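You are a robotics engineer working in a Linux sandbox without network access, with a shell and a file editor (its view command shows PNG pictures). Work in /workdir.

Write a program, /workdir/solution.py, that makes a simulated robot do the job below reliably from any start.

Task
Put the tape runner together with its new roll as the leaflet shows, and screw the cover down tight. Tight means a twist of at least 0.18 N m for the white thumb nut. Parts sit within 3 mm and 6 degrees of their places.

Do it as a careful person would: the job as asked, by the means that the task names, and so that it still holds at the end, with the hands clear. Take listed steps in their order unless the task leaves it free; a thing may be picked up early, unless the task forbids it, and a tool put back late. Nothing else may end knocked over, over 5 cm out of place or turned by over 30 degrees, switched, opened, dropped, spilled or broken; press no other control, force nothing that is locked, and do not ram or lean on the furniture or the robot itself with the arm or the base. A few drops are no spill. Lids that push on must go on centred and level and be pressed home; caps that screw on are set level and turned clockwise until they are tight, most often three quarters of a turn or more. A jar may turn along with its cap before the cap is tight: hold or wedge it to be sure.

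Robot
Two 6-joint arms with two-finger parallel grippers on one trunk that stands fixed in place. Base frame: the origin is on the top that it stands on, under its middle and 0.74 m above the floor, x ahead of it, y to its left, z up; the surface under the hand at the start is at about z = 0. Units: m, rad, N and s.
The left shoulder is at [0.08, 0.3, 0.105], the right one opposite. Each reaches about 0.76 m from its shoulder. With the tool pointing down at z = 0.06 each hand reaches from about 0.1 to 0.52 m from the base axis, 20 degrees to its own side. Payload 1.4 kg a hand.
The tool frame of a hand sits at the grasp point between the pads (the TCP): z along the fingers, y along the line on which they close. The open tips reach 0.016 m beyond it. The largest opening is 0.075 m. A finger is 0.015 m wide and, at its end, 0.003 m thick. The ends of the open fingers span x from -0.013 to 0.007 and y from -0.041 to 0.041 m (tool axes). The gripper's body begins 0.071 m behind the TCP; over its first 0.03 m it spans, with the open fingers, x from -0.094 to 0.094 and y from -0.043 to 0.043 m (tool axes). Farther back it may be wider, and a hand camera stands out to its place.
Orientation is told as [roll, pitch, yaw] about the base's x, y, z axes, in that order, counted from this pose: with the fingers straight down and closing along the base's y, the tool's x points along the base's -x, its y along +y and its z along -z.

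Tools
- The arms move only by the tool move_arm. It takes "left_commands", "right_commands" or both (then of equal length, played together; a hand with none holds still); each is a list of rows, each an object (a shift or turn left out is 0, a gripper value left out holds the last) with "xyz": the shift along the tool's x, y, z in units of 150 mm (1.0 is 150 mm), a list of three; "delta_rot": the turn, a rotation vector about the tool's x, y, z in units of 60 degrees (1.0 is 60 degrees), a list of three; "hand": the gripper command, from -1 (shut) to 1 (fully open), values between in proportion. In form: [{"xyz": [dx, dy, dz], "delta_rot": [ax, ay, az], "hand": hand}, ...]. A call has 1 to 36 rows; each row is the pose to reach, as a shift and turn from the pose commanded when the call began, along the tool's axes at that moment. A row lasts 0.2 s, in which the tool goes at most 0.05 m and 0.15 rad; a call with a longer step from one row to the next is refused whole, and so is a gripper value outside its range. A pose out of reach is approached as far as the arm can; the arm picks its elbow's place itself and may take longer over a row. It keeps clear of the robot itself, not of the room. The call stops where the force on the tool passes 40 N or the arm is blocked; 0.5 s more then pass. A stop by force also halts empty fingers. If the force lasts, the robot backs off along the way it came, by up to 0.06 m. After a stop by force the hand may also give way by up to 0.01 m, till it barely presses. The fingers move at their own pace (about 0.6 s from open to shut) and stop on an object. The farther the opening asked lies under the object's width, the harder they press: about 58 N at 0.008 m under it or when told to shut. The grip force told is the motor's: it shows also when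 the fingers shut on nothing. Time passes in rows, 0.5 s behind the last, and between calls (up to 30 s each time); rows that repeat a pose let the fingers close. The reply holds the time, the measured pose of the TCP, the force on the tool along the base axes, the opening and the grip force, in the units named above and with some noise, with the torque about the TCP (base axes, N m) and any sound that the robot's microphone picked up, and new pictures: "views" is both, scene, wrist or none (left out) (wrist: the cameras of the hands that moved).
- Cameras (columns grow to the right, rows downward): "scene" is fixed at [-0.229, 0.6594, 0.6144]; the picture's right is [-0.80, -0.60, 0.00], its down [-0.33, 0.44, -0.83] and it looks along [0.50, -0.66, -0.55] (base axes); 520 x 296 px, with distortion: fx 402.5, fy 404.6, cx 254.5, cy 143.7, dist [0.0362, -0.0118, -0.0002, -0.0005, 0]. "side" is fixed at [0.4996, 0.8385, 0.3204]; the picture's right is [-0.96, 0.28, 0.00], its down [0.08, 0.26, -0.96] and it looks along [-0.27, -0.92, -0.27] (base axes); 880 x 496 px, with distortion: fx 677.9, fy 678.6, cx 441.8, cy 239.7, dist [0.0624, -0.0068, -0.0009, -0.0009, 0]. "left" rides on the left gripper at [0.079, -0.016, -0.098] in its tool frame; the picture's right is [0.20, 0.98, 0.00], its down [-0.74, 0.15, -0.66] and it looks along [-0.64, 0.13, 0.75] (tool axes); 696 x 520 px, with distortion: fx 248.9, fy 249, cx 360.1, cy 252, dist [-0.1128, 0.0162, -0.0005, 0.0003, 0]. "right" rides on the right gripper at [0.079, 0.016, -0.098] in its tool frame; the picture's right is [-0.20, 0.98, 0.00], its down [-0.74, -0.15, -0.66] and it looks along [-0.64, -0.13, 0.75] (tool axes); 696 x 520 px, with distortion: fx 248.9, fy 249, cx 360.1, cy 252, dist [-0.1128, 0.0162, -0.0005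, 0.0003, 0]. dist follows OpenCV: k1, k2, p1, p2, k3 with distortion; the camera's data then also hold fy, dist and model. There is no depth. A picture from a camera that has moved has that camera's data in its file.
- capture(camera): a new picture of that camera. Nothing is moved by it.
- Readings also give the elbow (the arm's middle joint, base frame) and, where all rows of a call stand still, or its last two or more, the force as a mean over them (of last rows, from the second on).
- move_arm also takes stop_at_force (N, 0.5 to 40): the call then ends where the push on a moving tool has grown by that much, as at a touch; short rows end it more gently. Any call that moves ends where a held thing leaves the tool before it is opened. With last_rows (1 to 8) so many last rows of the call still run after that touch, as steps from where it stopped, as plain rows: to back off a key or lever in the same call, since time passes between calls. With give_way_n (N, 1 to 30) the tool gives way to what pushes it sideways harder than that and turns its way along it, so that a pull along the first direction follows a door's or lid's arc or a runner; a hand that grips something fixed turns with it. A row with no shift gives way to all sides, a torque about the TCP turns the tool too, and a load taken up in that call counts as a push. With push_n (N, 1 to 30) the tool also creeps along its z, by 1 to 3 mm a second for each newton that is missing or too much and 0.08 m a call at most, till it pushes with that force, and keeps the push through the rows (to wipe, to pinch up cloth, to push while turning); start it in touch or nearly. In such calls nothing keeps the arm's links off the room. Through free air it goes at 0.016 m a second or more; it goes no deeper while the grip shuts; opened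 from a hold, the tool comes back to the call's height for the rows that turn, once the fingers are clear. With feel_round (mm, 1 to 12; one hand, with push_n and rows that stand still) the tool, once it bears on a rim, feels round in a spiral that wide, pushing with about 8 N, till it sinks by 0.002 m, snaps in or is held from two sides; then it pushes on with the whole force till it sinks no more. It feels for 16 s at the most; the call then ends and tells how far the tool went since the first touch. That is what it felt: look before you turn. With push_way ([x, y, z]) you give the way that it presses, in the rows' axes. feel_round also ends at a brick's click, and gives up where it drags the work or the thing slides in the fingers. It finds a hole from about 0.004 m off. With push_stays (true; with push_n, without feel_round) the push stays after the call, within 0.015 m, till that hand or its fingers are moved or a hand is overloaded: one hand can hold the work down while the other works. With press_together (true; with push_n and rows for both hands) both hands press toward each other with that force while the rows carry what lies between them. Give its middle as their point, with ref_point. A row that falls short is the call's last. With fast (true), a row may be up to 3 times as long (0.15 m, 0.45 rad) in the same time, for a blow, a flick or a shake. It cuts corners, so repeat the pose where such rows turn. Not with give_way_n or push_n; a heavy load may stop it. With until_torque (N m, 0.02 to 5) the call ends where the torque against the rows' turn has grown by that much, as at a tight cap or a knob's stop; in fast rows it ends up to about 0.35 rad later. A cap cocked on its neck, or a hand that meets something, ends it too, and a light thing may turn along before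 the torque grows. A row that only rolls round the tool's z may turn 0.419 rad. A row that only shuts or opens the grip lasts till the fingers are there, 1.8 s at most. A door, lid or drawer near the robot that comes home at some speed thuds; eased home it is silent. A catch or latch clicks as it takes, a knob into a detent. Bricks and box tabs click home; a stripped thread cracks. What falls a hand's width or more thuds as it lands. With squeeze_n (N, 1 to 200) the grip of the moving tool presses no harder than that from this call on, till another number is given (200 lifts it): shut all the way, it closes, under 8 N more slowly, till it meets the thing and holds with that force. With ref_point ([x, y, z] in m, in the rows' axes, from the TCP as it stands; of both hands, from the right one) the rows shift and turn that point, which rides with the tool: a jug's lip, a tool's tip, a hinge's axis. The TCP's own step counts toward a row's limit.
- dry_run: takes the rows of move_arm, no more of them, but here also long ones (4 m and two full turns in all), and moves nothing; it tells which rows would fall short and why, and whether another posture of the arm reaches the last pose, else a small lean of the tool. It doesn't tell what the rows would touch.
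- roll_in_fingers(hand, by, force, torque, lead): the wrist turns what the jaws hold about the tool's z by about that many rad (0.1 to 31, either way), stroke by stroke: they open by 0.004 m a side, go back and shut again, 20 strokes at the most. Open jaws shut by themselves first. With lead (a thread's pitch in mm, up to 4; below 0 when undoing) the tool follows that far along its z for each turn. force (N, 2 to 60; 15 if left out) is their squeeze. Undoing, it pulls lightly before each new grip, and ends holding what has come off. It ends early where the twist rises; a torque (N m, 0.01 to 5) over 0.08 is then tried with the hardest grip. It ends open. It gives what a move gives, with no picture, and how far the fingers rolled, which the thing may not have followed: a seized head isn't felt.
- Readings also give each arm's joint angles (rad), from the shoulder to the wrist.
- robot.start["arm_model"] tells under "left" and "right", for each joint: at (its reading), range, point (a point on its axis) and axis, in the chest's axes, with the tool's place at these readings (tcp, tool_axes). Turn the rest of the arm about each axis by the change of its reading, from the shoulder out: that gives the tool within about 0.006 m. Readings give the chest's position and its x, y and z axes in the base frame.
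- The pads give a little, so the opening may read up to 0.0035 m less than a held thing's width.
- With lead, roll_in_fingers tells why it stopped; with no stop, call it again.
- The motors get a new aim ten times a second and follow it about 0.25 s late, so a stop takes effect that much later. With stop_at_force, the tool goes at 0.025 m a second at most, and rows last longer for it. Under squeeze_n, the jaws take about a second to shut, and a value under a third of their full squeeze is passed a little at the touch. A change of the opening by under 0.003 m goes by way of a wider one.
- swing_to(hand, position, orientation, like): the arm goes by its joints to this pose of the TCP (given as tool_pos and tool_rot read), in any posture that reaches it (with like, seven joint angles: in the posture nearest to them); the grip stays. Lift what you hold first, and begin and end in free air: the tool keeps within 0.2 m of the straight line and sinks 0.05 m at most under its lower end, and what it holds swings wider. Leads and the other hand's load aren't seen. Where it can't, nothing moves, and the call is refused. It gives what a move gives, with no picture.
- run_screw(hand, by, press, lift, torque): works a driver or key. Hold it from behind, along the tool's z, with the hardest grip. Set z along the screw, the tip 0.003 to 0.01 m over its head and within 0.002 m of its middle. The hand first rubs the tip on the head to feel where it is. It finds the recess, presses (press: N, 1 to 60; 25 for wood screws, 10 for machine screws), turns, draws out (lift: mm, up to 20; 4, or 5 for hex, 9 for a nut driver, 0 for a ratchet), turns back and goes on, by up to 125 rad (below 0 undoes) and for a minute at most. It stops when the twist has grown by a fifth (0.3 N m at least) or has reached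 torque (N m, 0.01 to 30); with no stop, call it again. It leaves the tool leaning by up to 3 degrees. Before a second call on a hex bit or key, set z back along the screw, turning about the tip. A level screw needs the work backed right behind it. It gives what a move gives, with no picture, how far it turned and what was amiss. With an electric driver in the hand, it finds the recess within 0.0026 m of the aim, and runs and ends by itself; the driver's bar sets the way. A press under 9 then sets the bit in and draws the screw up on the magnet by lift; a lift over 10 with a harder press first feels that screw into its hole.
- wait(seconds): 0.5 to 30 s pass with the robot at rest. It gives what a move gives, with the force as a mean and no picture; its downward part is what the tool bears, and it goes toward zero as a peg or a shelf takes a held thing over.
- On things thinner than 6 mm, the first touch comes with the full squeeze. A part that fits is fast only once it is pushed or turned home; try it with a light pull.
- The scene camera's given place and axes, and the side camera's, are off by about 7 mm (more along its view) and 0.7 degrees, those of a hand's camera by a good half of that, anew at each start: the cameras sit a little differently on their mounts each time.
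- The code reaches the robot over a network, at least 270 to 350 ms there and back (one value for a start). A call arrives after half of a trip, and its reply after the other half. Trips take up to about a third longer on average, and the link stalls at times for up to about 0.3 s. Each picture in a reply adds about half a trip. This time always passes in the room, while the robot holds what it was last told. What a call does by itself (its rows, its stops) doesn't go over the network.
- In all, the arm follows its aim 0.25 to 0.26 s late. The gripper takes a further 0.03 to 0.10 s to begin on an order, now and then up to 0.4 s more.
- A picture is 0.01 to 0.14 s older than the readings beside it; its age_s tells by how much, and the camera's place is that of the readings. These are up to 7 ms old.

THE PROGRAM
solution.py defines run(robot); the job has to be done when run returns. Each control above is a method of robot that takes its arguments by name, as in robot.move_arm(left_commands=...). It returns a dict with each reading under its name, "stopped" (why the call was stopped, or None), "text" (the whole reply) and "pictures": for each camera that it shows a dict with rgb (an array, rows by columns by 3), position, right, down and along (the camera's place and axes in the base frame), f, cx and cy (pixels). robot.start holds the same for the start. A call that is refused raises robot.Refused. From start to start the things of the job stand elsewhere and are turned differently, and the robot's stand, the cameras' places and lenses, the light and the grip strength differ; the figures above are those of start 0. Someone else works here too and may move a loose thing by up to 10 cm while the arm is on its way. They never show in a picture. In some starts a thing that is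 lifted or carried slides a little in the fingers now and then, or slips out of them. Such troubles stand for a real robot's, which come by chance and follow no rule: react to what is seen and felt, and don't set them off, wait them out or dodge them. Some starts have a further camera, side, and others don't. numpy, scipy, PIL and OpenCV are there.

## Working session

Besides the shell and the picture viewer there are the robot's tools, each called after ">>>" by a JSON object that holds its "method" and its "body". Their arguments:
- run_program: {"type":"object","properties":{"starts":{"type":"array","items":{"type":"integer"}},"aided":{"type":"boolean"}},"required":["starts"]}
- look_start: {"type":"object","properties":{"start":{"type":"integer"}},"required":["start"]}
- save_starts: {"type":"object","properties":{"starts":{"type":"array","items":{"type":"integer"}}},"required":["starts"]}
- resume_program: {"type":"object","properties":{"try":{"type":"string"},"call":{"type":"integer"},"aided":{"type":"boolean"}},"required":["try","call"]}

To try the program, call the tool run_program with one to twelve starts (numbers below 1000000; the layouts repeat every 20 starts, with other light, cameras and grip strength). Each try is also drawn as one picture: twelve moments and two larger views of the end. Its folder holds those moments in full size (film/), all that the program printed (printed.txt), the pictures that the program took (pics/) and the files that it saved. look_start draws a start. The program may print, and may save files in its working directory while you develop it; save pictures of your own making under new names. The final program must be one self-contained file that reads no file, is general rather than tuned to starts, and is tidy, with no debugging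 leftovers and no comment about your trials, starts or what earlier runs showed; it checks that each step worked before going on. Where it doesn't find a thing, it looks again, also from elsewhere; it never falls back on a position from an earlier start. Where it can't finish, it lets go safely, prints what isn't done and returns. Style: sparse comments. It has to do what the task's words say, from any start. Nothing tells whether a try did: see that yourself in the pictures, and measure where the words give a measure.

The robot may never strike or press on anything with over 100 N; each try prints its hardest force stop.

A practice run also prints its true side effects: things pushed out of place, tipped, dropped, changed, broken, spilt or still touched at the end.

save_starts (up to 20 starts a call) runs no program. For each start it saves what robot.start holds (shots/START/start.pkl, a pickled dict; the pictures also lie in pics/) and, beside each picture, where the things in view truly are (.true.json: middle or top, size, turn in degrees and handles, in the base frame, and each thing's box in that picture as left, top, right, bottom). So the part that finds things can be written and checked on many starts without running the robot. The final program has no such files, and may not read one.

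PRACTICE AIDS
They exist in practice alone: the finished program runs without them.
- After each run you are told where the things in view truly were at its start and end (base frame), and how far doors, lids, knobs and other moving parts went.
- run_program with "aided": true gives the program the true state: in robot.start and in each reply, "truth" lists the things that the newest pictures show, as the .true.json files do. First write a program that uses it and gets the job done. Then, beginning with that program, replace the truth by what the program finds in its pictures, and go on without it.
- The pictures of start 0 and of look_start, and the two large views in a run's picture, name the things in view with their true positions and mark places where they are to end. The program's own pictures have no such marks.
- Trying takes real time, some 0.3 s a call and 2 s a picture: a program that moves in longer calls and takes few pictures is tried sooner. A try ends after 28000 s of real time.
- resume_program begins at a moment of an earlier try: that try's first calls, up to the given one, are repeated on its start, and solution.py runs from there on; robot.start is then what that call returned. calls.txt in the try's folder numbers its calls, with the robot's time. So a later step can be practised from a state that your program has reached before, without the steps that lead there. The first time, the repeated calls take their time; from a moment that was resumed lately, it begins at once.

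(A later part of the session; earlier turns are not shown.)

```bash
cd /workdir; wc -l src/*; cat src/a_geom.py src/b_shapes.py
```

```text
   232 src/a_geom.py
   252 src/b_shapes.py
   236 src/c_view.py
    94 src/d_filter.py
   212 src/e_hand.py
   317 src/f_world.py
   306 src/g_plan.py
   211 src/h_skills.py
   328 src/i_job.py
    11 src/z_run.py
  2199 total
"""Assembles the tape runner as its leaflet shows and screws the cover down.

Outlines of the parts, the board and the fingers are fitted to the hand cameras'
pictures. A Kalman filter joins the fits with the arms' readings, so that it learns
where the hands truly are, and every move is aimed and checked by it.
"""
from functools import partial
from itertools import product
from operator import itemgetter

import cv2
import numpy as np
from scipy.linalg import block_diag
from scipy.spatial import ConvexHull
from scipy.spatial.distance import cdist
from scipy.spatial.transform import Rotation

MM = 0.001
DEG = np.pi / 180
UP = np.array([0.0, 0.0, 1.0])
TOOL_DOWN = np.diag([-1.0, 1.0, -1.0])
norm = np.linalg.norm
first = itemgetter(0)


# ---------------------------------------------------------------- geometry

def rot(vector):
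    return cv2.Rodrigues(np.asarray(vector, float))[0]


def rotvec(R):
    return Rotation.from_matrix(R).as_rotvec()


def orthogonal(axes):
    return Rotation.from_matrix(np.transpose(axes)).as_matrix()


def cross(a, b):
    return np.array([a[1] * b[2] - a[2] * b[1], a[2] * b[0] - a[0] * b[2], a[0] * b[1] - a[1] * b[0]])


def frame(R=np.eye(3), p=(0, 0, 0)):
    T = np.eye(4)
    T[:3, :3], T[:3, 3] = R, p
    return T


def shift(x=0.0, y=0.0, z=0.0):
    return frame(p=(x, y, z))


def inv(T):
    return frame(T[:3, :3].T, -T[:3, :3].T @ T[:3, 3])


def apply(T, X):
    return np.asarray(X) @ T[:3, :3].T + T[:3, 3]


def twist(x):
    return frame(rot(x[3:6]), x[:3])


def untwist(T):
    return np.r_[T[:3, 3], rotvec(T[:3, :3])]


def distance(a, b):
    """How far apart two poses are, with a turn counted at an arm of 70 mm."""
    move = untwist(inv(a) @ b)
    return max(norm(move[:3]), 0.07 * norm(move[3:]))


def carry(T):
    """Turns a small twist of a frame into the twist of what rides on it at T."""
    J = np.zeros((6, 6))
    J[:3, :3] = J[3:, 3:] = T[:3, :3].T
    J[:3, 3:] = T[:3, :3].T @ np.cross(np.eye(3), T[:3, 3]).T
    return J


def spread(length, angle):
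    return np.r_[np.broadcast_to(length, 3), np.broadcast_to(angle, 3)]


def doubt(length, angle, T=np.eye(4)):
    """The covariance of a pose T, where the frame it is given in is that unsure."""
    return carry(T) @ np.diag(spread(length, angle) ** 2) @ carry(T).T


def unit(v):
    return np.asarray(v, float) / (norm(v) + 1e-12)


def wrap(angle):
    return (angle + np.pi) % (2 * np.pi) - np.pi


def heading(v):
    return np.arctan2(v[1], v[0])


def angle_about(axis, a, b):
    return np.arctan2(cross(a, b) @ axis, a @ b - (a @ axis) * (b @ axis))


def between(a, b):
    """The shortest rotation that takes direction a to direction b."""
    axis = cross(a, b)
    angle = np.arctan2(norm(axis), np.dot(a, b))
    if norm(axis) < 1e-9:
        axis = cross(a, np.eye(3)[np.argmin(np.abs(a))])
    return rot(unit(axis) * angle)


def tilt(T):
    return np.arccos(np.clip(T[2, 2], -1, 1))


def tool_axes(yaw, pitch=0.0):
    """Fingers down; a negative pitch swings them forward, away from the camera."""
    return rot(UP * yaw) @ rot([0, pitch, 0]) @ TOOL_DOWN


def outside(X, low, high):
    """How far points lie outside a box."""
    return norm(X - np.clip(X, low, high), axis=-1)


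def ramp(x, low, high):
    return np.clip((x - low) / (high - low), 0, 1)


class Solid:
    """A convex body, given by its corners in mm."""

    def __init__(self, corners):
        self.corners = np.asarray(corners, float)[ConvexHull(corners).vertices] * MM
        hull = ConvexHull(self.corners)
        self.planes, self.faces = np.unique(hull.equations.round(7), axis=0), hull.simplices
        self.middle = self.corners.mean(0)
        self.radius = norm(self.corners - self.middle, axis=1).max()

    def surface(self, spacing):
        """Points all over the body, about so many mm apart."""
        points = [self.corners]
        for face in self.corners[self.faces]:
            n = int(norm(face - np.roll(face, 1, 0), axis=1).max() / (spacing * MM)) + 1
            points.append(np.array([(i, j, n - i - j) for i in range(n + 1) for j in range(n + 1 - i)]) @ face / n)
        points = np.vstack(points)
        return points[np.unique(np.round(points / (spacing * MM)), axis=0, return_index=True)[1]]

    def depth(self, X):
        """How far points lie outside the body (negative: inside)."""
        return (X @ self.planes[:, :3].T + self.planes[:, 3]).max(-1)

    def pierced(self, eye, X, grow):
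        """Whether the rays from eye to X meet the body before X, and at all."""
        start = self.planes[:, :3] @ eye + self.planes[:, 3] - grow
        rate = (X - eye) @ self.planes[:, :3].T + 1e-15
        t = -start / rate
        enter = np.where(rate < 0, t, -np.inf).max(1)
        leave = np.where(rate > 0, t, np.inf).min(1)
        met = (enter < leave) & (leave > 0)
        return met & (enter < 1), met


def prism(outline, *levels):
    return np.vstack([np.c_[outline, np.full(len(outline), z)] for z in levels])


def box(xs, ys, zs):
    return np.array([(x, y, z) for x in xs for y in ys for z in zs], float)


def ring(radius, centre=(0, 0), sides=40):
    a = np.arange(sides) * 2 * np.pi / sides
    return centre + radius * np.c_[np.cos(a), np.sin(a)]


def cylinder(radius, *levels):
    return prism(ring(radius), *levels)


class Kinematics:
    """A waist, three parallel joints, and two wrist joints whose axes meet."""

    def __init__(self, model, chest):
        self.joints = [i for i, axis in enumerate(model["axis"]) if norm(axis) > 0.5]
        self.home = np.array(model["at"])[self.joints]
        self.low, self.high = np.array(model["range"])[self.joints].T
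        self.points = apply(chest, np.array(model["point"])[self.joints])
        self.axes = np.array([chest[:3, :3] @ unit(model["axis"][i]) for i in self.joints])
        self.tool = chest @ frame(orthogonal(model["tool_axes"]), model["tcp"])
        self.waist = self.points[0]
        self.wrist = self.points[4] + self.axes[4] * (self.axes[4] @ (self.points[5] - self.points[4]))

    def forward(self, q):
        """The tool's pose, its Jacobian in the tool's frame and the joints' places."""
        R, t = np.eye(3), np.zeros(3)
        axes, points = np.empty((6, 3)), np.empty((6, 3))
        for i in range(6):
            axes[i], points[i] = R @ self.axes[i], R @ self.points[i] + t
            R = R @ rot(self.axes[i] * (q[i] - self.home[i]))
            t = points[i] - R @ self.points[i]
        T = frame(R, t) @ self.tool
        return T, np.hstack([np.cross(axes, T[:3, 3] - points) @ T[:3, :3], axes @ T[:3, :3]]).T, points

    def inverse(self, goal):
        """Joint angles for a pose, and their least distance (rad) from a limit."""
        axes, points, hinge = self.axes, self.points, self.axes[1]
        G = goal @ inv(self.tool)
        wrist, turns = apply(G, self.wrist) - self.waist, np.zeros(6)
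        turns[0] = angle_about(axes[0], self.wrist - self.waist, wrist)
        back = rot(-axes[0] * turns[0])
        R, wrist = back @ G[:3, :3], back @ wrist + self.waist
        lean = np.arcsin(np.clip([R @ axes[5] @ hinge, axes[5] @ hinge], -1, 1))
        turns[4] = (lean[0] - lean[1]) * np.sign(cross(axes[4], axes[5]) @ hinge)
        swing = rot(axes[4] * turns[4])
        pitch = angle_about(hinge, swing @ axes[5], R @ axes[5])
        turns[5] = angle_about(axes[5], axes[4], (rot(hinge * pitch) @ swing).T @ R @ axes[4])
        reach = wrist - rot(hinge * pitch) @ (self.wrist - points[3]) - points[1]
        upper, fore = points[2] - points[1], points[3] - points[2]
        cosine = (reach @ reach - upper @ upper - fore @ fore) / (2 * norm(upper) * norm(fore))
        turns[2] = np.arccos(np.clip(cosine, -1, 1)) - angle_about(hinge, upper, fore)
        turns[1] = angle_about(hinge, upper + rot(hinge * turns[2]) @ fore, reach)
        turns[3] = pitch - turns[1] - turns[2]
        middle = (self.low + self.high) / 2
        q = middle + wrap(self.home + turns - middle)
        return q, min((q - self.low).min(), (self.high - q).min(), 0.99 - cosine)


# ---------------------------------------------------------------- colours
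# A tint tells how much a colour is a thing's own, from 0 to 1. An edge rule
# tells how well the colours inside and outside an edge fit that edge.

def ratios(colour):
    log = np.log(colour + 8)
    return log[..., 0] - log[..., 1], log[..., 2] - log[..., 1]


def purple(colour):
    red, blue = ratios(colour)
    return ramp(blue, 0.08, 0.28) * ramp(red, -0.04, 0.06) * ramp(red - blue, 0.35, 0.15)


def blue(colour):
    red, blue = ratios(colour)
    return ramp(blue - red, 0.15, 0.45) * ramp(red, 0.0, -0.08) * ramp(blue, 0.0, 0.12)


def yellow(colour):
    red, blue = ratios(colour)
    return ramp(blue, -0.35, -1.0) * ramp(red, 0.65, 0.45) * ramp(red, -0.2, -0.05)


def red(colour):
    red, blue = ratios(colour)
    return ramp(red, 0.35, 0.7) * ramp(red + blue, 0.0, 0.3)


def green(colour):
    red, blue = ratios(colour)
    return ramp(red, -0.08, -0.3) * ramp(blue, 0.0, -0.12)


def wood(colour):
    red, blue = ratios(colour)
    return ramp(red - blue, 0.12, 0.3) * ramp(blue, -0.75, -0.55) * ramp(blue, 0.0, -0.08)


def brown(colour):
    red, blue = ratios(colour)
    return ramp(red - blue, 0.35, 0.6) * ramp(red, 0.12, 0.25) * ramp(blue, -0.12, -0.25)


def pale(colour):
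    red, blue = ratios(colour)
    return ramp(np.abs(red - blue), 0.3, 0.15) * ramp(np.abs(blue), 0.25, 0.12)


def black(colour):
    return ramp(colour.max(-1), 110, 70) * pale(colour + 30)


def brightness(colour):
    return np.log(colour.mean(-1) + 8)


def pierced_white(image):
    """Dark spots with a pale ring all round them."""
    circle = cv2.circle(np.zeros((7, 7), np.uint8), (3, 3), 3, 1)
    light = brightness(image).astype(np.float32)
    paleness = cv2.blur(pale(image).astype(np.float32), (7, 7))
    return paleness * ramp(cv2.erode(light, circle) - light, 0.0, 0.35)


def leaving(tint):
    return lambda inner, outer: ramp(tint(inner) - tint(outer), 0.2, 0.6)


def entering(tint):
    return lambda inner, outer: ramp(tint(outer) - tint(inner), 0.2, 0.6)


def darker(inner, outer):
    return ramp(brightness(outer) - brightness(inner), 0.06, 0.25)


def core_edge(inner, outer):
    return darker(inner, outer) * ramp(np.abs(ratios(outer) - np.array(ratios(inner))).max(0), 0.02, 0.1)


def dark_edge(inner, outer):
    return ramp(brightness(outer) - brightness(inner), 0.2, 0.5) * ramp(inner.max(-1), 150, 110)


def yellow_edge(inner, outer):
    (red, blue), beyond = ratios(inner), ratios(outer)[1]
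    glaring = ramp(blue, -0.32, -0.45) * ramp(beyond - blue, 0.08, 0.25) * ramp(np.abs(red), 0.3, 0.2)
    return np.maximum(leaving(yellow)(inner, outer), 0.6 * glaring)


def green_edge(inner, outer):
    shaded = dark_edge(inner, outer) * ramp(inner[..., 1] - inner[..., 0], -4, 8)
    return np.maximum(leaving(green)(inner, outer), 0.6 * shaded)


def finger_edge(inner, outer):
    return 1.0 * (inner.max(-1) < 110) * (outer.max(-1) > 1.6 * inner.max(-1))


def white_edge(inner, outer):
    return pale(inner) * ramp(norm(inner - outer, axis=-1), 8, 20) * ramp(inner.max(-1), 50, 70)


def steel_edge(inner, outer):
    return 1.0 * (purple(inner) <= purple(outer) + 0.1)


def any_edge(inner, outer):
    return ramp(norm(inner - outer, axis=-1), 8, 20)


# ---------------------------------------------------------------- shapes (mm)

class Edge:
    """The outline of a convex set of corners.

    outer is its rule against the background and inner its rule against the thing
    itself. Edges of telling 1 or 2 have to be found, those of 0 only help.
    A flat one with facing 1 or -1 shows only from above or below. A chamfered
    one shifts with the light by its slop.
    """

    def __init__(self, corners, outer=None, inner=None, telling=1, facing=0, above=-1000, slop=0):
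        self.corners = np.asarray(corners, float) * MM
        self.outer, self.inner, self.telling = outer, inner, telling
        self.facing, self.above, self.slop = facing, above * MM, slop * MM

    def sample(self, view, T):
        return silhouette(view, T, self.corners)


class Rim(Edge):
    """The edges of a flat polygon that may reach past the camera."""

    def sample(self, view, T):
        ends = np.roll(self.corners, -1, 0)
        points = [np.linspace(a, b, int(norm(b - a) / 0.004), False)
                  for a, b in zip(self.corners, ends)]
        tangents = [np.tile(unit(p[0] - p[1]), (len(p), 1)) for p in points]
        return np.vstack(points), np.vstack(tangents)


class Shape:
    """A thing's build, z up from its foot. It is sought by its mark, a part of it with that tint.

    A round one lies on its side at the tilt side, and falls back on its foot from the tilt steady.
    """

    def __init__(self, solids, edges, mark, tint, grips=(0, 0, 0), width=0, noise=0.3, reversible=False,
                 side=90, steady=27):
        self.solids = [Solid(corners) for corners in solids]
        self.edges, self.noise, self.reversible = edges, noise, reversible
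        self.mark, self.tint, self.groups = mark * MM, tint, max(edge.telling for edge in edges)
        self.grips, self.width = np.atleast_2d(grips) * MM, width * MM
        self.side, self.steady = side * DEG, steady * DEG
        self.corners = np.vstack([solid.corners for solid in self.solids])
        self.middle = (self.corners.min(0) + self.corners.max(0)) / 2
        self.radius = norm((self.corners - self.middle)[:, :2], axis=1).max()
        self.flip = frame(rot([np.pi, 0, 0]), 2 * self.middle)
        self.round = norm(self.middle[:2]) < MM and self.radius < 0.1
        self.cloud = np.vstack([solid.surface(max(4, self.radius / MM / 12)) for solid in self.solids])


def wheel(radius, hub, steady, tint, rule, disc=4, height=25, bore=3.6):
    plate, boss = cylinder(radius, 0, disc), cylinder(hub, disc, height)
    return Shape([plate, boss],
                 [Edge(cylinder(radius, disc), rule, rule, facing=1),
                  Edge(cylinder(radius, 0), rule, rule, facing=-1),
                  Edge(boss, rule),
                  Edge(cylinder(radius, 0), dark_edge, telling=0),
                  Edge(boss, inner=any_edge, telling=0, above=disc + 3),
                  Edge(cylinder(hub, height), inner=any_edge, telling=0, facing=1),
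                  Edge(cylinder(bore, height), inner=darker, telling=2, facing=1, slop=0.6),
                  Edge(cylinder(bore, 0), inner=darker, telling=2, facing=-1, slop=0.6)],
                 cylinder(radius, disc + 3), tint, (0, 0, 17), 2 * hub,
                 side=90 + np.arctan2(radius - hub, height - disc) / DEG, steady=steady)


def tube(radius, bore, height, tint, rule, grip):
    body = cylinder(radius, 0, height)
    edges = [Edge(body, rule)]
    for level, facing in ((height, 1), (0, -1)):
        edges += [Edge(cylinder(radius, level), inner=any_edge, telling=0, facing=facing),
                  Edge(cylinder(bore, level), inner=darker, telling=0, facing=facing, slop=0.6)]
    return Shape([body], edges, cylinder(radius + 2, height / 2), tint,
                 (0, 0, grip), 2 * radius, reversible=True)


def tape_roll(radius=27, core=14.4, height=15):
    body = cylinder(radius, 0, height)
    edges = [Edge(body, white_edge)]
    for level, facing in ((height, 1), (0, -1)):
        edges += [Edge(cylinder(core, level), inner=core_edge, telling=2, facing=facing),
                  Edge(cylinder(radius, level), inner=any_edge, telling=0, facing=facing)]
    return Shape([body], edges, cylinder(core, height), brown, (0, 0, 10), 2 * radius, reversible=True)


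def thumb_nut(radius=13.8, collar=10, step=4, bore=3.4, height=14):
    head, foot = cylinder(radius, step, height), cylinder(collar, 0, step)
    return Shape([head, foot],
                 [Edge(head, white_edge, slop=0.1),
                  Edge(cylinder(bore, height), inner=darker, telling=2, facing=1),
                  Edge(cylinder(bore, 0), inner=darker, telling=2, facing=-1),
                  Edge(cylinder(collar, 0), white_edge, any_edge, telling=2, facing=-1),
                  Edge(cylinder(radius, height), inner=any_edge, telling=0, facing=1),
                  Edge(cylinder(radius, step), inner=any_edge, telling=0, facing=-1),
                  Edge(foot, white_edge, telling=0)],
                 cylinder(bore, height), pierced_white, (0, 0, 10.5), 2 * radius, steady=35)


def teardrop(radius, *nose):
    a = np.radians(np.linspace(77, 283, 15))
    half = np.array(nose, float)
    return np.vstack([radius * np.c_[np.cos(a), np.sin(a)], half * [1, -1], half[::-1]])


PINS = {"post": (0, 0, 48.5), "drive": (50.5, 0, 26.4),
        "guide": (90.1, -5.05, 26.4), "nose": (125.1, 0, 26.4)}
PLATE = 3.9
OUTLINE = teardrop(43.9, (119.4, 17.4), (128, 11), (130.8, 0))


def runner_case():
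    plate, rim = prism(OUTLINE, 0, PLATE), prism(teardrop(40.7, (118, 14.4)), PLATE, 9)
    pins = [np.vstack([prism(ring(3, (x, y), 16), PLATE, top - 1.25), prism(ring(1.75, (x, y), 16), top)])
            for x, y, top in PINS.values()]
    return Shape([plate, rim] + pins,
                 [Edge(plate, leaving(purple)), Edge(rim, leaving(purple))]
                 + [Edge(pin, steel_edge, steel_edge, telling=2, above=12) for pin in pins],
                 prism(OUTLINE, 0, 6), purple, [(*PINS[pin][:2], 19) for pin in ("drive", "post", "guide", "nose")], 6)


def runner_cover(top=31, front=119.4, side=17.4, bar0=40, bar1=90, bar=7, bar_top=45, hole=3.7, soft=3.0):
    walls = prism(teardrop(43.9, (front, side)), 0, top)
    lid = prism(OUTLINE, top - 3, top)
    ball = [soft * unit(v) for v in box(*[(-1, 0, 1)] * 3)]
    core = box((bar0 + soft, bar1 - soft), (soft - bar, bar - soft), (top + soft, bar_top - soft))
    handle = (core[:, None] + ball).reshape(-1, 3)
    return Shape([walls, lid, handle],
                 [Edge(walls, leaving(purple)), Edge(lid, leaving(purple)),
                  Edge(handle, white_edge, entering(purple), telling=2, slop=0.2),
                  Edge(cylinder(hole, top), inner=darker, telling=0, facing=1)],
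                 prism(OUTLINE, 0, top), purple, ((bar0 + bar1) / 2, 0, top + 9), 2 * bar)


def project_board():
    outline = [(145, 300), (-145, 300), (-145, -300), (145, -300)]
    return Shape([prism(outline, 0, 8)], [Rim(prism(outline, level), leaving(wood)) for level in (0, 8)],
                 prism(outline, 8), wood, noise=0.6)
```

```bash
cd /workdir; cat src/c_view.py src/d_filter.py
```

```text
# ---------------------------------------------------------------- pictures

class View:
    """A hand camera's picture, white-balanced on the gripper's grey body and dimmed if that is too bright."""

    def __init__(self, picture):
        rgb = picture["rgb"]
        self.focal = np.array([picture["f"], picture.get("fy", picture["f"])])
        self.centre = np.array([picture["cx"], picture["cy"]])
        self.distortion = np.array(picture.get("dist", np.zeros(5)), float)
        self.size = np.array(rgb.shape[1::-1])
        self.told = frame(orthogonal([picture[k] for k in ("right", "down", "along")]), picture["position"])
        column = int(self.centre[0])
        grey = rgb[-45:-5, column - 25:column + 25].mean((0, 1)) + 1
        # A colour cast shows less in what is bright.
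        image = rgb * (grey.mean() / grey) ** ((420.0 - rgb) / (420 - grey.mean()))
        # Red clips first; it is guessed from how far green is over blue.
        guess = image[..., 1] * np.clip(image[..., 1] / (image[..., 2] + 1), 1, 1.2)
        image[..., 0] = np.maximum(image[..., 0], guess * (rgb[..., 0] > 250))
        self.gain = min(1, 70 / grey.mean())
        self.image = (self.gain * image).astype(np.float32)

    def pixels(self, X):
        xy = X[..., :2] / np.maximum(X[..., 2:], 0.005)
        x, y = xy[..., 0], xy[..., 1]
        r2 = x * x + y * y
        k1, k2, p1, p2 = self.distortion[:4]
        skew = np.stack([2 * p1 * x * y + p2 * (r2 + 2 * x * x),
                         2 * p2 * x * y + p1 * (r2 + 2 * y * y)], -1)
        return (xy * (1 + k1 * r2 + k2 * r2 * r2)[..., None] + skew) * self.focal + self.centre

    def rays(self, uv):
        X = np.concatenate([(uv - self.centre) / self.focal, np.ones(uv.shape[:-1] + (1,))], -1)
        for _ in range(15):
            X[..., :2] += (uv - self.pixels(X)) / self.focal
        return X

    def shows(self, X, margin=4):
        uv = self.pixels(X)
        return (X[..., 2] > 0.02) & ((uv > margin) & (uv < self.size - 1 - margin)).all(-1)

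    def colours(self, uv):
        uv = uv.astype(np.float32)
        return cv2.remap(self.image, uv[..., 0], uv[..., 1], cv2.INTER_LINEAR,
                         borderMode=cv2.BORDER_REPLICATE)

    def glare(self, uv):
        """How nearly the picture is clipped to white at these places, from 0 to 1."""
        return ramp(self.colours(uv).min(-1) / self.gain, 232, 248)

    def find_edges(self, uv, normal, reach, rule):
        """Offset along each normal to the best edge that fits the rule, and its weight."""
        t = np.arange(-round(2 * reach) - 4, round(2 * reach) + 5) / 2
        line = uv[:, None] + t[:, None] * normal[:, None]
        along = (normal[:, ::-1] * [1, -1])[:, None]
        colour = sum(self.colours(line + k * along) for k in (-1, 0, 1)) / 3
        slope = norm(colour[:, 2:] - colour[:, :-2], axis=2)
        before, here, after, t = slope[:, 2:-4], slope[:, 3:-3], slope[:, 4:-2], t[4:-4]
        peak = (here >= before) & (here > after) & (here > 3)
        score = peak * rule(colour[:, :-8], colour[:, 8:]) * here / (here + 40)
        best = (score * np.exp(-0.5 * (t / reach) ** 2)).argmax(1)
        rows = np.arange(len(best))
        found = score[rows, best] > 0
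        a, b, c = before[rows, best], here[rows, best], after[rows, best]
        return t[best] + found * 0.25 * (a - c) / np.minimum(a - 2 * b + c, -1e-6), found * b / (b + 12)

    def best_shift(self, traces, reach):
        """The shift in the picture at which an outline meets most edges."""
        steps = np.arange(-reach, reach + 0.1, 1.0 if reach < 12 else 1.5)
        shifts = np.stack(np.meshgrid(steps, steps), -1).reshape(-1, 2)
        total = np.zeros(len(shifts))
        for trace in traces:
            uv, normal = trace.uv[::2, None] + shifts, trace.normal[::2, None]
            inner, outer = self.colours(uv - 1.6 * normal), self.colours(uv + 1.6 * normal)
            contrast = norm(inner - outer, axis=2)
            total += (trace.rule(inner, outer) * contrast / (contrast + 25)).sum(0)
        return shifts[np.argmax(total * (1 - 0.1 * (norm(shifts, axis=1) / reach) ** 2))]


class Trace:
    """Points on an edge of a model, where the picture should show them."""

    def __init__(self, view, T, points, tangents, rule, telling=1, slop=0.0):
        self.points, self.rule, self.telling = points, rule, telling
        self.slop = slop * view.focal[0] / norm(apply(T, points[0]))
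        self.uv = view.pixels(apply(T, points))
        along = view.pixels(apply(T, points + 1e-5 * tangents)) - self.uv
        self.normal = along[:, ::-1] * [1, -1] / (norm(along, axis=1)[:, None] + 1e-15)


def silhouette(view, T, corners):
    seen = apply(T, corners)
    if (seen[:, 2] < 0.02).any():
        seen = seen[seen[:, 2] >= 0.02]
        corners = apply(inv(T), seen)
    if len(corners) < 3:
        return np.empty((0, 3)), np.empty((0, 3))
    flat = seen[:, :2] / seen[:, 2:] * view.focal
    begin = cv2.convexHull(flat.astype(np.float32), returnPoints=False)[:, 0]
    end = np.roll(begin, -1)
    length = norm(flat[end] - flat[begin], axis=1) + 1e-9
    run = np.r_[0, np.cumsum(length)]
    count = int(np.clip(run[-1] / 2, 16, 300))
    s = (np.arange(count) + 0.5) * run[-1] / count
    k = np.searchsorted(run, s) - 1
    edge = corners[end[k]] - corners[begin[k]]
    return (corners[begin[k]] + edge * ((s - run[k]) / length[k])[:, None],
            edge / (norm(edge, axis=1)[:, None] + 1e-12))


def hidden(X, blockers, or_before=False):
    """Which points (camera frame) lie behind any of the (pose, solid, margin) blockers, or before one."""
    hid = np.zeros(len(X), bool)
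    way = X / norm(X, axis=1)[:, None]
    X = X - 3 * MM * way
    for T, solid, margin in blockers:
        near = ~hid & (norm(np.cross(way, apply(T, solid.middle)), axis=1) < solid.radius + margin)
        if near.any():
            back = inv(T)
            hid[near] = solid.pierced(back[:3, 3], apply(back, X[near]), margin)[int(or_before)]
    return hid


def trace_shape(view, T, shape, blockers, alike=()):
    """The shape's edges in sight, and the share of its telling edges that they make up.

    Its outline does not show against the solids that are alike in colour.
    """
    eye = inv(T)[:3, 3]
    traces, possible, in_sight = [], 0, 0
    for edge in shape.edges:
        if edge.facing and edge.facing * unit(eye - edge.corners.mean(0))[2] < 0.2:
            continue
        points, tangents = edge.sample(view, T)
        if not len(points):
            continue
        X, backed = apply(T, points), np.zeros(len(points), bool)
        shown = (points[:, 2] >= edge.above) & ~hidden(X, alike if edge.telling == 1 else (), True)
        for solid in shape.solids:
            before, met = solid.pierced(eye, points, -0.15 * MM)
            shown &= ~before
            backed |= met
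        clear = view.shows(X)
        clear[clear] = ~hidden(X[clear], blockers)
        for rule, where in ((edge.outer, ~backed), (edge.inner, backed)):
            if rule is None:
                continue
            use = shown & where & clear
            if edge.telling == 1:
                possible += (shown & where).sum()
                in_sight += use.sum()
            if rule in (white_edge, steel_edge, any_edge):
                use &= view.glare(view.pixels(X)[:, None] + ring(1.5, sides=4)).min(1) < 0.75
            if use.any():
                traces.append(Trace(view, T, points[use], tangents[use], rule, edge.telling, edge.slop))
    return traces, in_sight / max(possible, 1)


class Fit:
    """Fits a pose in the camera's frame to a picture's edges, held by a prior.

    Two more unknowns are how far outlines seem grown by blur, and how far clipped white spreads, in pixels.
    """

    GROWTH, GROWTH_DOUBT = np.array([0, 0.5]), np.array([0.15, 0.4])

    def __init__(self, view, T, covariance, tracer, noise=0.3):
        self.view, self.T, self.start, self.noise = view, T, T, noise
        self.quality = self.score = self.count = self.groups = self.surprise = 0.0
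        self.prior, self.grown = np.linalg.inv(covariance), self.GROWTH
        traces, self.share = tracer(T)
        traces = [t for t in traces if t.telling]
        if sum(len(t.uv) for t in traces) < 12:
            return
        uv, J = self.slopes(*(np.vstack([getattr(t, k) for t in traces]) for k in ("points", "normal")))
        reach = min(3 * np.sqrt(np.percentile((J @ covariance * J).sum(1), 90)), 30)
        size = np.ptp(uv, axis=0).max()
        if reach > size / 6:
            move = view.best_shift(traces, reach)
            self.solve([(t, t.normal @ move, np.ones(len(t.uv))) for t in traces], 1.5)
            reach = size / 6
        while reach > 3.5:
            self.refine(tracer, reach)
            reach *= 0.6
        for reach in (3, 2, 1.5):
            self.refine(tracer, reach)

    def slopes(self, points, normal):
        X = apply(self.T, points)
        uv = self.view.pixels(X)
        slope = ((self.view.pixels(X + np.eye(3)[:, None] * 1e-6) - uv) * normal).sum(2).T * 1e6
        slope = slope @ self.T[:3, :3]
        return uv, np.c_[slope, np.cross(points, slope)]

    def refine(self, tracer, reach):
        traces, self.share = tracer(self.T)
        traces = [t for t in traces if t.telling or reach <= 6]
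        self.quality = self.score = self.count = 0
        if any(t.telling for t in traces):
            self.solve([(t, *self.view.find_edges(t.uv, t.normal, reach + t.slop, t.rule)) for t in traces],
                       reach / 4)

    def solve(self, found, scale):
        points = np.vstack([t.points for t, _, _ in found])
        normal = np.vstack([t.normal for t, _, _ in found])
        target = np.vstack([t.uv + offset[:, None] * t.normal for t, offset, _ in found])
        weight = np.concatenate([w for _, _, w in found])
        telling = np.concatenate([np.full(len(w), t.telling) for t, _, w in found])
        slop = np.concatenate([np.full(len(w), 1 + t.slop / self.noise) for t, _, w in found])
        # Neighbouring points err alike, so a long outline counts as fewer of them.
        sigma = self.noise * max(2.0, np.sqrt(len(points) / 30)) * max(1, scale * 2)
        glare = self.view.glare(np.stack([target - 2 * normal, target + 2 * normal], 1))
        growth = np.c_[np.ones(len(points)), (glare[:, 0] - glare[:, 1]) * (scale < 1.5)]
        for _ in range(3):
            uv, J = self.slopes(points, normal)
            J = np.c_[J, growth] / slop[:, None]
            error = (((uv - target) * normal).sum(1) + growth @ self.grown) / slop
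            W = weight ** 2 / (1 + (error / scale) ** 2) / sigma ** 2
            info, pull = J.T @ (J * W[:, None]), -J.T @ (W * error)
            info[6:, 6:] += np.diag(self.GROWTH_DOUBT ** -2)
            pull[6:] -= (self.grown - self.GROWTH) * self.GROWTH_DOUBT ** -2
            total, offset = info.copy(), untwist(inv(self.start) @ self.T)
            total[:6, :6] += self.prior
            step = np.linalg.solve(total, pull - np.r_[self.prior @ offset, 0, 0])
            self.T, self.grown = self.T @ twist(step), self.grown + step[6:]
        traded = info[:6, 6:] @ np.linalg.inv(info[6:, 6:])
        self.info = info[:6, :6] - traded @ info[6:, :6]
        self.pull = pull[:6] - traded @ pull[6:] + self.info @ offset
        self.surprise = offset @ self.prior @ offset
        self.count, self.groups = (telling > 0).sum(), sum((telling == k).sum() > 7 for k in (1, 2))
        met = (weight > 0) / (1 + (error / (2.7 * self.noise)) ** 4)
        shares = [(met[telling == k].sum() + 2) / ((telling == k).sum() + 2) for k in (1, 2)]
        self.quality = min(shares[0], 1.4 * shares[1])
        self.score = np.mean(np.sqrt(weight) / (1 + (error / (1.5 * self.noise)) ** 2))


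# ---------------------------------------------------------------- estimation

class Filter:
    """One Kalman filter over the arms' errors and the things' poses."""

    def __init__(self):
        self.covariance, self.members = np.zeros((0, 0)), []

    def enrol(self, member, sigma):
        member.slots = len(self.covariance) + np.arange(len(sigma))
        self.covariance = block_diag(self.covariance, np.diag(sigma ** 2))
        self.members.append(member)

    def select(self, slots):
        return np.eye(len(self.covariance))[slots]

    def rewrite(self, slots, J, sigma=0.0):
        """Makes the unknowns in these slots J times all unknowns, plus noise."""
        self.covariance[slots] = J @ self.covariance
        self.covariance[:, slots] = self.covariance @ J.T
        self.covariance[slots, slots] += sigma ** 2

    def project(self, J):
        return J @ self.covariance @ J.T

    def fuse(self, J, info, pull, floor=0.0):
        """Takes in evidence on J times the unknowns, given in information form."""
        gain = self.covariance @ J.T @ np.linalg.inv(np.eye(len(J)) + info @ (self.project(J) + floor))
        self.covariance -= gain @ info @ J @ self.covariance
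        self.covariance = (self.covariance + self.covariance.T) / 2
        for member in self.members:
            member.nudge(gain[member.slots] @ pull)

    def assume(self, J, error, sigma, limit=np.inf):
        """Takes in that J times the unknowns equals error, unless that is too unlikely."""
        if error @ np.linalg.solve(self.project(J) + np.diag(sigma ** 2), error) > limit:
            return False
        self.fuse(J, np.diag(sigma ** -2.0), error / sigma ** 2)
        return True


class Thing:
    """A rigid thing that lies in the room, sits on the case or rides in a hand."""

    def __init__(self, name, shape, filter_):
        self.name, self.shape, self.filter = name, shape, filter_
        self.parent, self.local, self.laid_at, self.glimpses = None, np.eye(4), [], []
        self.known = self.resting = self.stale = self.missed = self.fallen = False
        filter_.enrol(self, np.ones(6))

    @property
    def pose(self):
        return self.local if self.parent is None else self.parent.pose @ self.local

    @property
    def middle(self):
        return apply(self.pose, self.shape.middle)

    def jacobian(self):
        J = self.filter.select(self.slots)
        return J if self.parent is None else J + carry(self.local) @ self.parent.jacobian()

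    def nudge(self, step):
        self.local = self.local @ twist(step)

    def loosen(self, covariance):
        self.filter.covariance[np.ix_(self.slots, self.slots)] += covariance
        self.resting &= np.trace(covariance[3:5, 3:5]) < 1e-4

    def put(self, parent, local, sigma):
        self.parent, self.local, self.known, self.resting, self.missed = parent, local, True, False, False
        self.filter.rewrite(self.slots, 0 * self.filter.select(self.slots), sigma)

    def attach(self, parent):
        T, J = self.pose, self.jacobian()
        if parent is not None:
            T = inv(parent.pose) @ T
            J = J - carry(T) @ parent.jacobian()
        self.parent, self.local, self.resting = parent, T, False
        self.filter.rewrite(self.slots, J)

    def flip(self):
        """Takes the other end of a reversible thing for its foot."""
        self.local = self.local @ self.shape.flip
        self.filter.rewrite(self.slots, carry(self.shape.flip) @ self.filter.select(self.slots))

    def rides(self, other):
        return self.parent is other or isinstance(self.parent, Thing) and self.parent.rides(other)

    def solids(self):
        T = self.pose
        return [(T, solid) for solid in self.shape.solids]
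```

```bash
cd /workdir; cat src/e_hand.py
```

```text
# ---------------------------------------------------------------- hands

OPEN = 0.075
PARK = (0.22, 0.34, 15, 0)
PINCH = np.array([-2.5, 0, 10]) * MM
# What the camera sees of each finger's outline: x, distance from the pad's plane, z.
FINGER_LINES = {
    -1: [(-39.9, 24.88, -61.65), (5.21, 25.22, -61.45), (5.18, 25.27, -53.65), (5.27, 7.65, -11.59),
         (4.95, 2.8, 16.67), (4.66, 0.01, 15.88), (-10.7, -0.29, 9.73)],
    1: [(-52.1, 2.17, -35.91), (-7.44, -0.23, 14.35), (4.24, 0.31, 16.52), (5.41, 2.64, 15.98),
        (5.69, 7.24, -11.54), (5.13, 23.24, -48.34), (3.74, 24.77, -65.98)]}
FINGER = [Solid(np.vstack([box((-7.5,), (0, 2.8), (14.5,)), box((5,), (0, 2.8), (16.5,)),
                           box((-30, 5.5), (0, 7.6), (-11.5,))])),
          Solid(np.vstack([box((-30, 5.5), (0, 7.6), (-11.5,)), box((-65, 6), (0, 26), (-50, -64))]))]
FINGER_CLOUD = np.vstack([FINGER[0].surface(3), FINGER[1].surface(8)])
BODY = [Solid(box((-97, 14), (-47, 47), (-60, -112))), Solid(prism(ring(38, (-43, 0), 12), -112, -260))]
CAMERA = Solid(box((58, 100), (-40, 40), (-76, -118)))
BODY_CLOUD = np.vstack([solid.surface(18) for solid in BODY + [CAMERA]])
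# The wall shelves, the walls and the layer of things on the table, as boxes in the board's frame.
ROOM = np.array([[(0.092, 0.338, 0.32), (1, 1, 1)], [(0.092, -1, 0.32), (1, -0.338, 1)],
                 [(-1, -1, 0), (1, -0.635, 1)], [(0.33, -1, 0), (1, 1, 1)], [(-1, -1, -1), (1, 1, 0.048)]])
# The gripper as balls (x, y, z, radius) and the arm's foot as a box, as the robot keeps them apart.
BALLS = np.array([(88, 19, -146, 27), (78, 22, -100, 16), (-43, 0, -140, 35), (-43, 0, -55, 47)] + [
    (x, side * y, z, radius) for side in (-1, 1)
    for x, y, z, radius in ((-3, 34, -66, 23), (0, 28, -36, 19), (4, 22, 1, 14))]) * MM
FOOT = np.array([11, 81, 58]) * MM
PLAY = np.array([0.18, 0.1, 0.1, 0.15, 0.2, 0.2]) * DEG


class Setback(Exception):
    """A step went wrong in a way that calls for a new look and a new plan."""


def jaw_command(opening):
    return float(np.clip(2 * opening / OPEN - 1, -1, 1))


def hand_cloud(opening):
    finger = FINGER_CLOUD + [0, opening / 2, 0]
    return np.vstack([finger, finger * [1, -1, 1], BODY_CLOUD])


def straight(start, end, step=0.012):
    move = untwist(inv(start) @ end)
    count = int(max(norm(move[:3]) / step, norm(move[3:]) / 0.1)) + 1
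    return [start @ twist(move * (i + 1) / count) for i in range(count)]


class Hand:
    """An arm with its gripper. Its pose is the true one, as far as the filter knows it."""

    def __init__(self, robot, side, board):
        self.robot, self.side, self.board, self.filter = robot, side, board, board.filter
        self.mirror = 1 if side == "left" else -1
        start = robot.start
        chest = frame(orthogonal(start["chest axes"]), start["chest position"])
        self.arm = Kinematics(start["arm_model"][side], chest)
        self.offsets, self.play, self.base = np.zeros(6), np.zeros(6), np.eye(4)
        self.filter.enrol(self, np.r_[np.full(6, 1.7 * DEG), PLAY, spread(6 * MM, 0.3 * DEG)])
        self.q, self.load, self.mount, self.lens = self.arm.home, None, None, None
        self.read(start)
        self.aim, self.trail, self.balked = self.reading, [self.pose], []
        self.parked = self.balls(self.joints(self.lookout(*PARK))[0])

    def read(self, reply):
        self.reply = reply
        self.stopped = reply.get("stopped") or "out of reach" * ("hand out of reach" in reply.get("text", ""))
        self.opening = reply[self.side + "_grip_width"]
        self.force, self.torque = (np.array(reply[self.side + key]) for key in ("_wrist_force", "_torque"))
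        R = Rotation.from_euler("xyz", reply[self.side + "_tool_rot"]).as_matrix() @ TOOL_DOWN
        self.reading = frame(R, reply[self.side + "_tool_pos"])
        q = self.arm.inverse(self.reading)[0]
        travel, self.q = np.abs(q - self.q), q
        self.filter.covariance[self.slots[:6], self.slots[:6]] += travel * (0.1 * DEG) ** 2
        self.shake(np.exp(-(travel / 0.007) ** 2))

    def shake(self, kept):
        """The joints' play keeps only this share of what it was."""
        slots = self.slots[6:12]
        self.filter.rewrite(slots, kept[:, None] * self.filter.select(slots), PLAY * np.sqrt(1 - kept ** 2))
        self.play = self.play * kept
        self.nudge(np.zeros(18))

    def nudge(self, step):
        self.offsets, self.play = self.offsets + step[:6], self.play + step[6:12]
        self.base = self.base @ twist(step[12:])
        self.reached, self.rates, self.places = self.arm.forward(self.q + self.offsets + self.play)
        self.pose = self.base @ self.reached

    def jacobian(self):
        return np.hstack([self.rates, self.rates, carry(self.reached)]) @ self.filter.select(self.slots)

    def joints(self, T):
        """The readings at which the tool would be at T, and how far they are from a limit."""
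        q, slack = self.arm.inverse(inv(self.base) @ T)
        q = q - self.offsets - self.play
        return q, min(slack, (q - self.arm.low).min(), (self.arm.high - q).min())

    def balls(self, q):
        """The arm as balls: 10 from the shoulder to the elbow, 7 on to the wrist, then the gripper."""
        T, _, places = self.arm.forward(q)
        X = np.vstack([np.linspace(places[1], places[2], 10), np.linspace(places[2], places[3], 7)[1:],
                       places[4], apply(T, BALLS[:, :3] * [1, -self.mirror, 1])])
        return X, np.r_[np.full(10, 0.039), np.full(7, 0.045), BALLS[:, 3]]

    def leeway(self, q):
        """How far the forearm is from the shelves, the walls and the table's things."""
        X = apply(inv(self.board.pose) @ self.base, self.balls(q + self.offsets)[0][10:17])
        return outside(X[:, None], ROOM[:, 0], ROOM[:, 1]).min() - 0.045

    def headroom(self, q):
        """How far the arm is from the room, from itself and from the parked other arm."""
        X, radii = self.balls(q)
        own = cdist(X[17:], X[:8]) - radii[17:, None] - radii[:8]
        foot = outside(X[17:] - self.arm.waist * [1, 1, 0], -FOOT, FOOT) - radii[17:] - 0.02
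        other = cdist(X, self.parked[0] * [1, -1, 1]) - radii[:, None] - self.parked[1] - 0.03
        return min(self.leeway(q), own.min(), foot.min(), other.min())

    def lookout(self, x, y, yaw, pitch):
        return frame(tool_axes(yaw * DEG * self.mirror, pitch * DEG), (x, y * self.mirror, 0.14))

    def reaches(self, T):
        q, slack = self.joints(T)
        return slack > 0.035 and self.headroom(q) > 0

    def arc(self, start, end):
        """The way from pose to pose on which all joints turn evenly."""
        begin, last = (self.joints(T)[0] + self.offsets + self.play for T in (start, end))
        way = [self.base @ self.arm.forward(q)[0] for q in np.linspace(begin, last, 9)]
        steps = [untwist(inv(a) @ b) for a, b in zip(way, way[1:])]
        count = int(8 * max(max(norm(s[:3]) / 0.028, norm(s[3:]) / 0.125) for s in steps)) + 1
        return [self.base @ self.arm.forward(q)[0] for q in np.linspace(begin, last, count + 1)[1:]]

    def follow(self, poses, opening=None, rest=1, pressing=False, **options):
        """Moves through the poses, one a row. Returns whether nothing stopped it.

        Unless it is pressing on something, it makes up for part of the joints' sag.
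        """
        joints = [self.joints(T)[0] for T in poses]
        if self.board.known and min(map(self.leeway, joints)) < min(self.leeway(self.q), 0) - 8 * MM:
            self.balked.append(poses[-1])
            raise Setback(f"the {self.side} arm would come too near the furniture")
        self.trail, aims = [self.pose] + poses, [self.arm.forward(q)[0] for q in joints]
        aims += aims[-1:] * rest
        self.aim = self.aim @ twist(0.25 * (not pressing) * untwist(inv(self.aim) @ self.reading))
        while aims:
            part, aims = aims[:36], aims[36:]
            steps = [untwist(inv(self.aim) @ T) for T in part]
            rows = [{"xyz": (s[:3] / 0.15).tolist(), "delta_rot": (s[3:] / (60 * DEG)).tolist()} for s in steps]
            if opening is not None:
                rows[0]["hand"] = jaw_command(opening)
            self.read(self.robot.move_arm(**{self.side + "_commands": rows}, **options))
            self.aim = self.reading if self.stopped else part[-1]
            if self.stopped:
                return False
        return True

    def slide(self, goal, step=0.012, **options):
        return self.follow(straight(self.pose, goal, step), **options)

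    def back_off(self):
        """Goes back a little along the way on which it was stopped, and shuns that way's end from now on."""
        self.balked.append(self.trail[-1])
        reached = np.argmin([distance(self.pose, T) for T in self.trail])
        self.slide(self.trail[max(reached - 2, 0)], 0.006)

    def settle(self, goal, within=0.7 * MM, tries=3):
        for _ in range(tries):
            error = untwist(inv(self.pose) @ goal)
            if norm(error[:3]) < within and norm(error[3:]) < within / 0.07:
                break
            if not self.slide(goal):
                return False
        return True

    def grip(self, opening, **options):
        rows = [{"hand": jaw_command(opening)}] * 2
        self.read(self.robot.move_arm(**{self.side + "_commands": rows}, **options))

    def raised(self, T, height):
        """The pose T brought up to that height, leaning outward where the arm needs it."""
        if T[2, 3] >= height:
            return T
        outward = unit((T[:3, 3] - self.arm.waist) * [1, 1, 0])
        for lean in np.arange(0, 50, 4) * DEG:
            up = frame(rot(cross(outward, UP) * lean) @ T[:3, :3], np.r_[T[:2, 3], height])
            if self.reaches(up):
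                return up
        return None

    def solids(self, T=None):
        T, half = self.pose if T is None else T, self.opening / 2
        fingers = [T @ shift(y=half), T @ shift(y=-half) @ np.diag([1.0, -1, 1, 1])]
        return [(F, solid) for F in fingers for solid in FINGER] + [(T, solid) for solid in BODY]

    def calibrate(self, view):
        """Finds where the camera sits on the gripper from the fingers' outlines."""
        points, tangents = [], []
        for side, line in FINGER_LINES.items():
            line = (np.array(line) * MM + [0, self.opening / 2, 0]) * [1, side * self.mirror, 1]
            for a, b in zip(line, line[1:]):
                share = np.linspace(0, 1, int(norm(b - a) / (2.5 * MM)) + 4)[1:-1, None]
                points.append(a + share * (b - a))
                tangents.append(np.tile(unit(b - a) * self.mirror, (len(share), 1)))
        points, tangents = np.vstack(points), np.vstack(tangents)
        T = inv(view.told) @ self.reading
        fit = Fit(view, T, doubt(4 * MM, 0.005, T),
                  lambda T: ([Trace(view, T, points, tangents, finger_edge)], 1))
        self.mount, self.lens = inv(fit.T), view
        return fit.quality
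```

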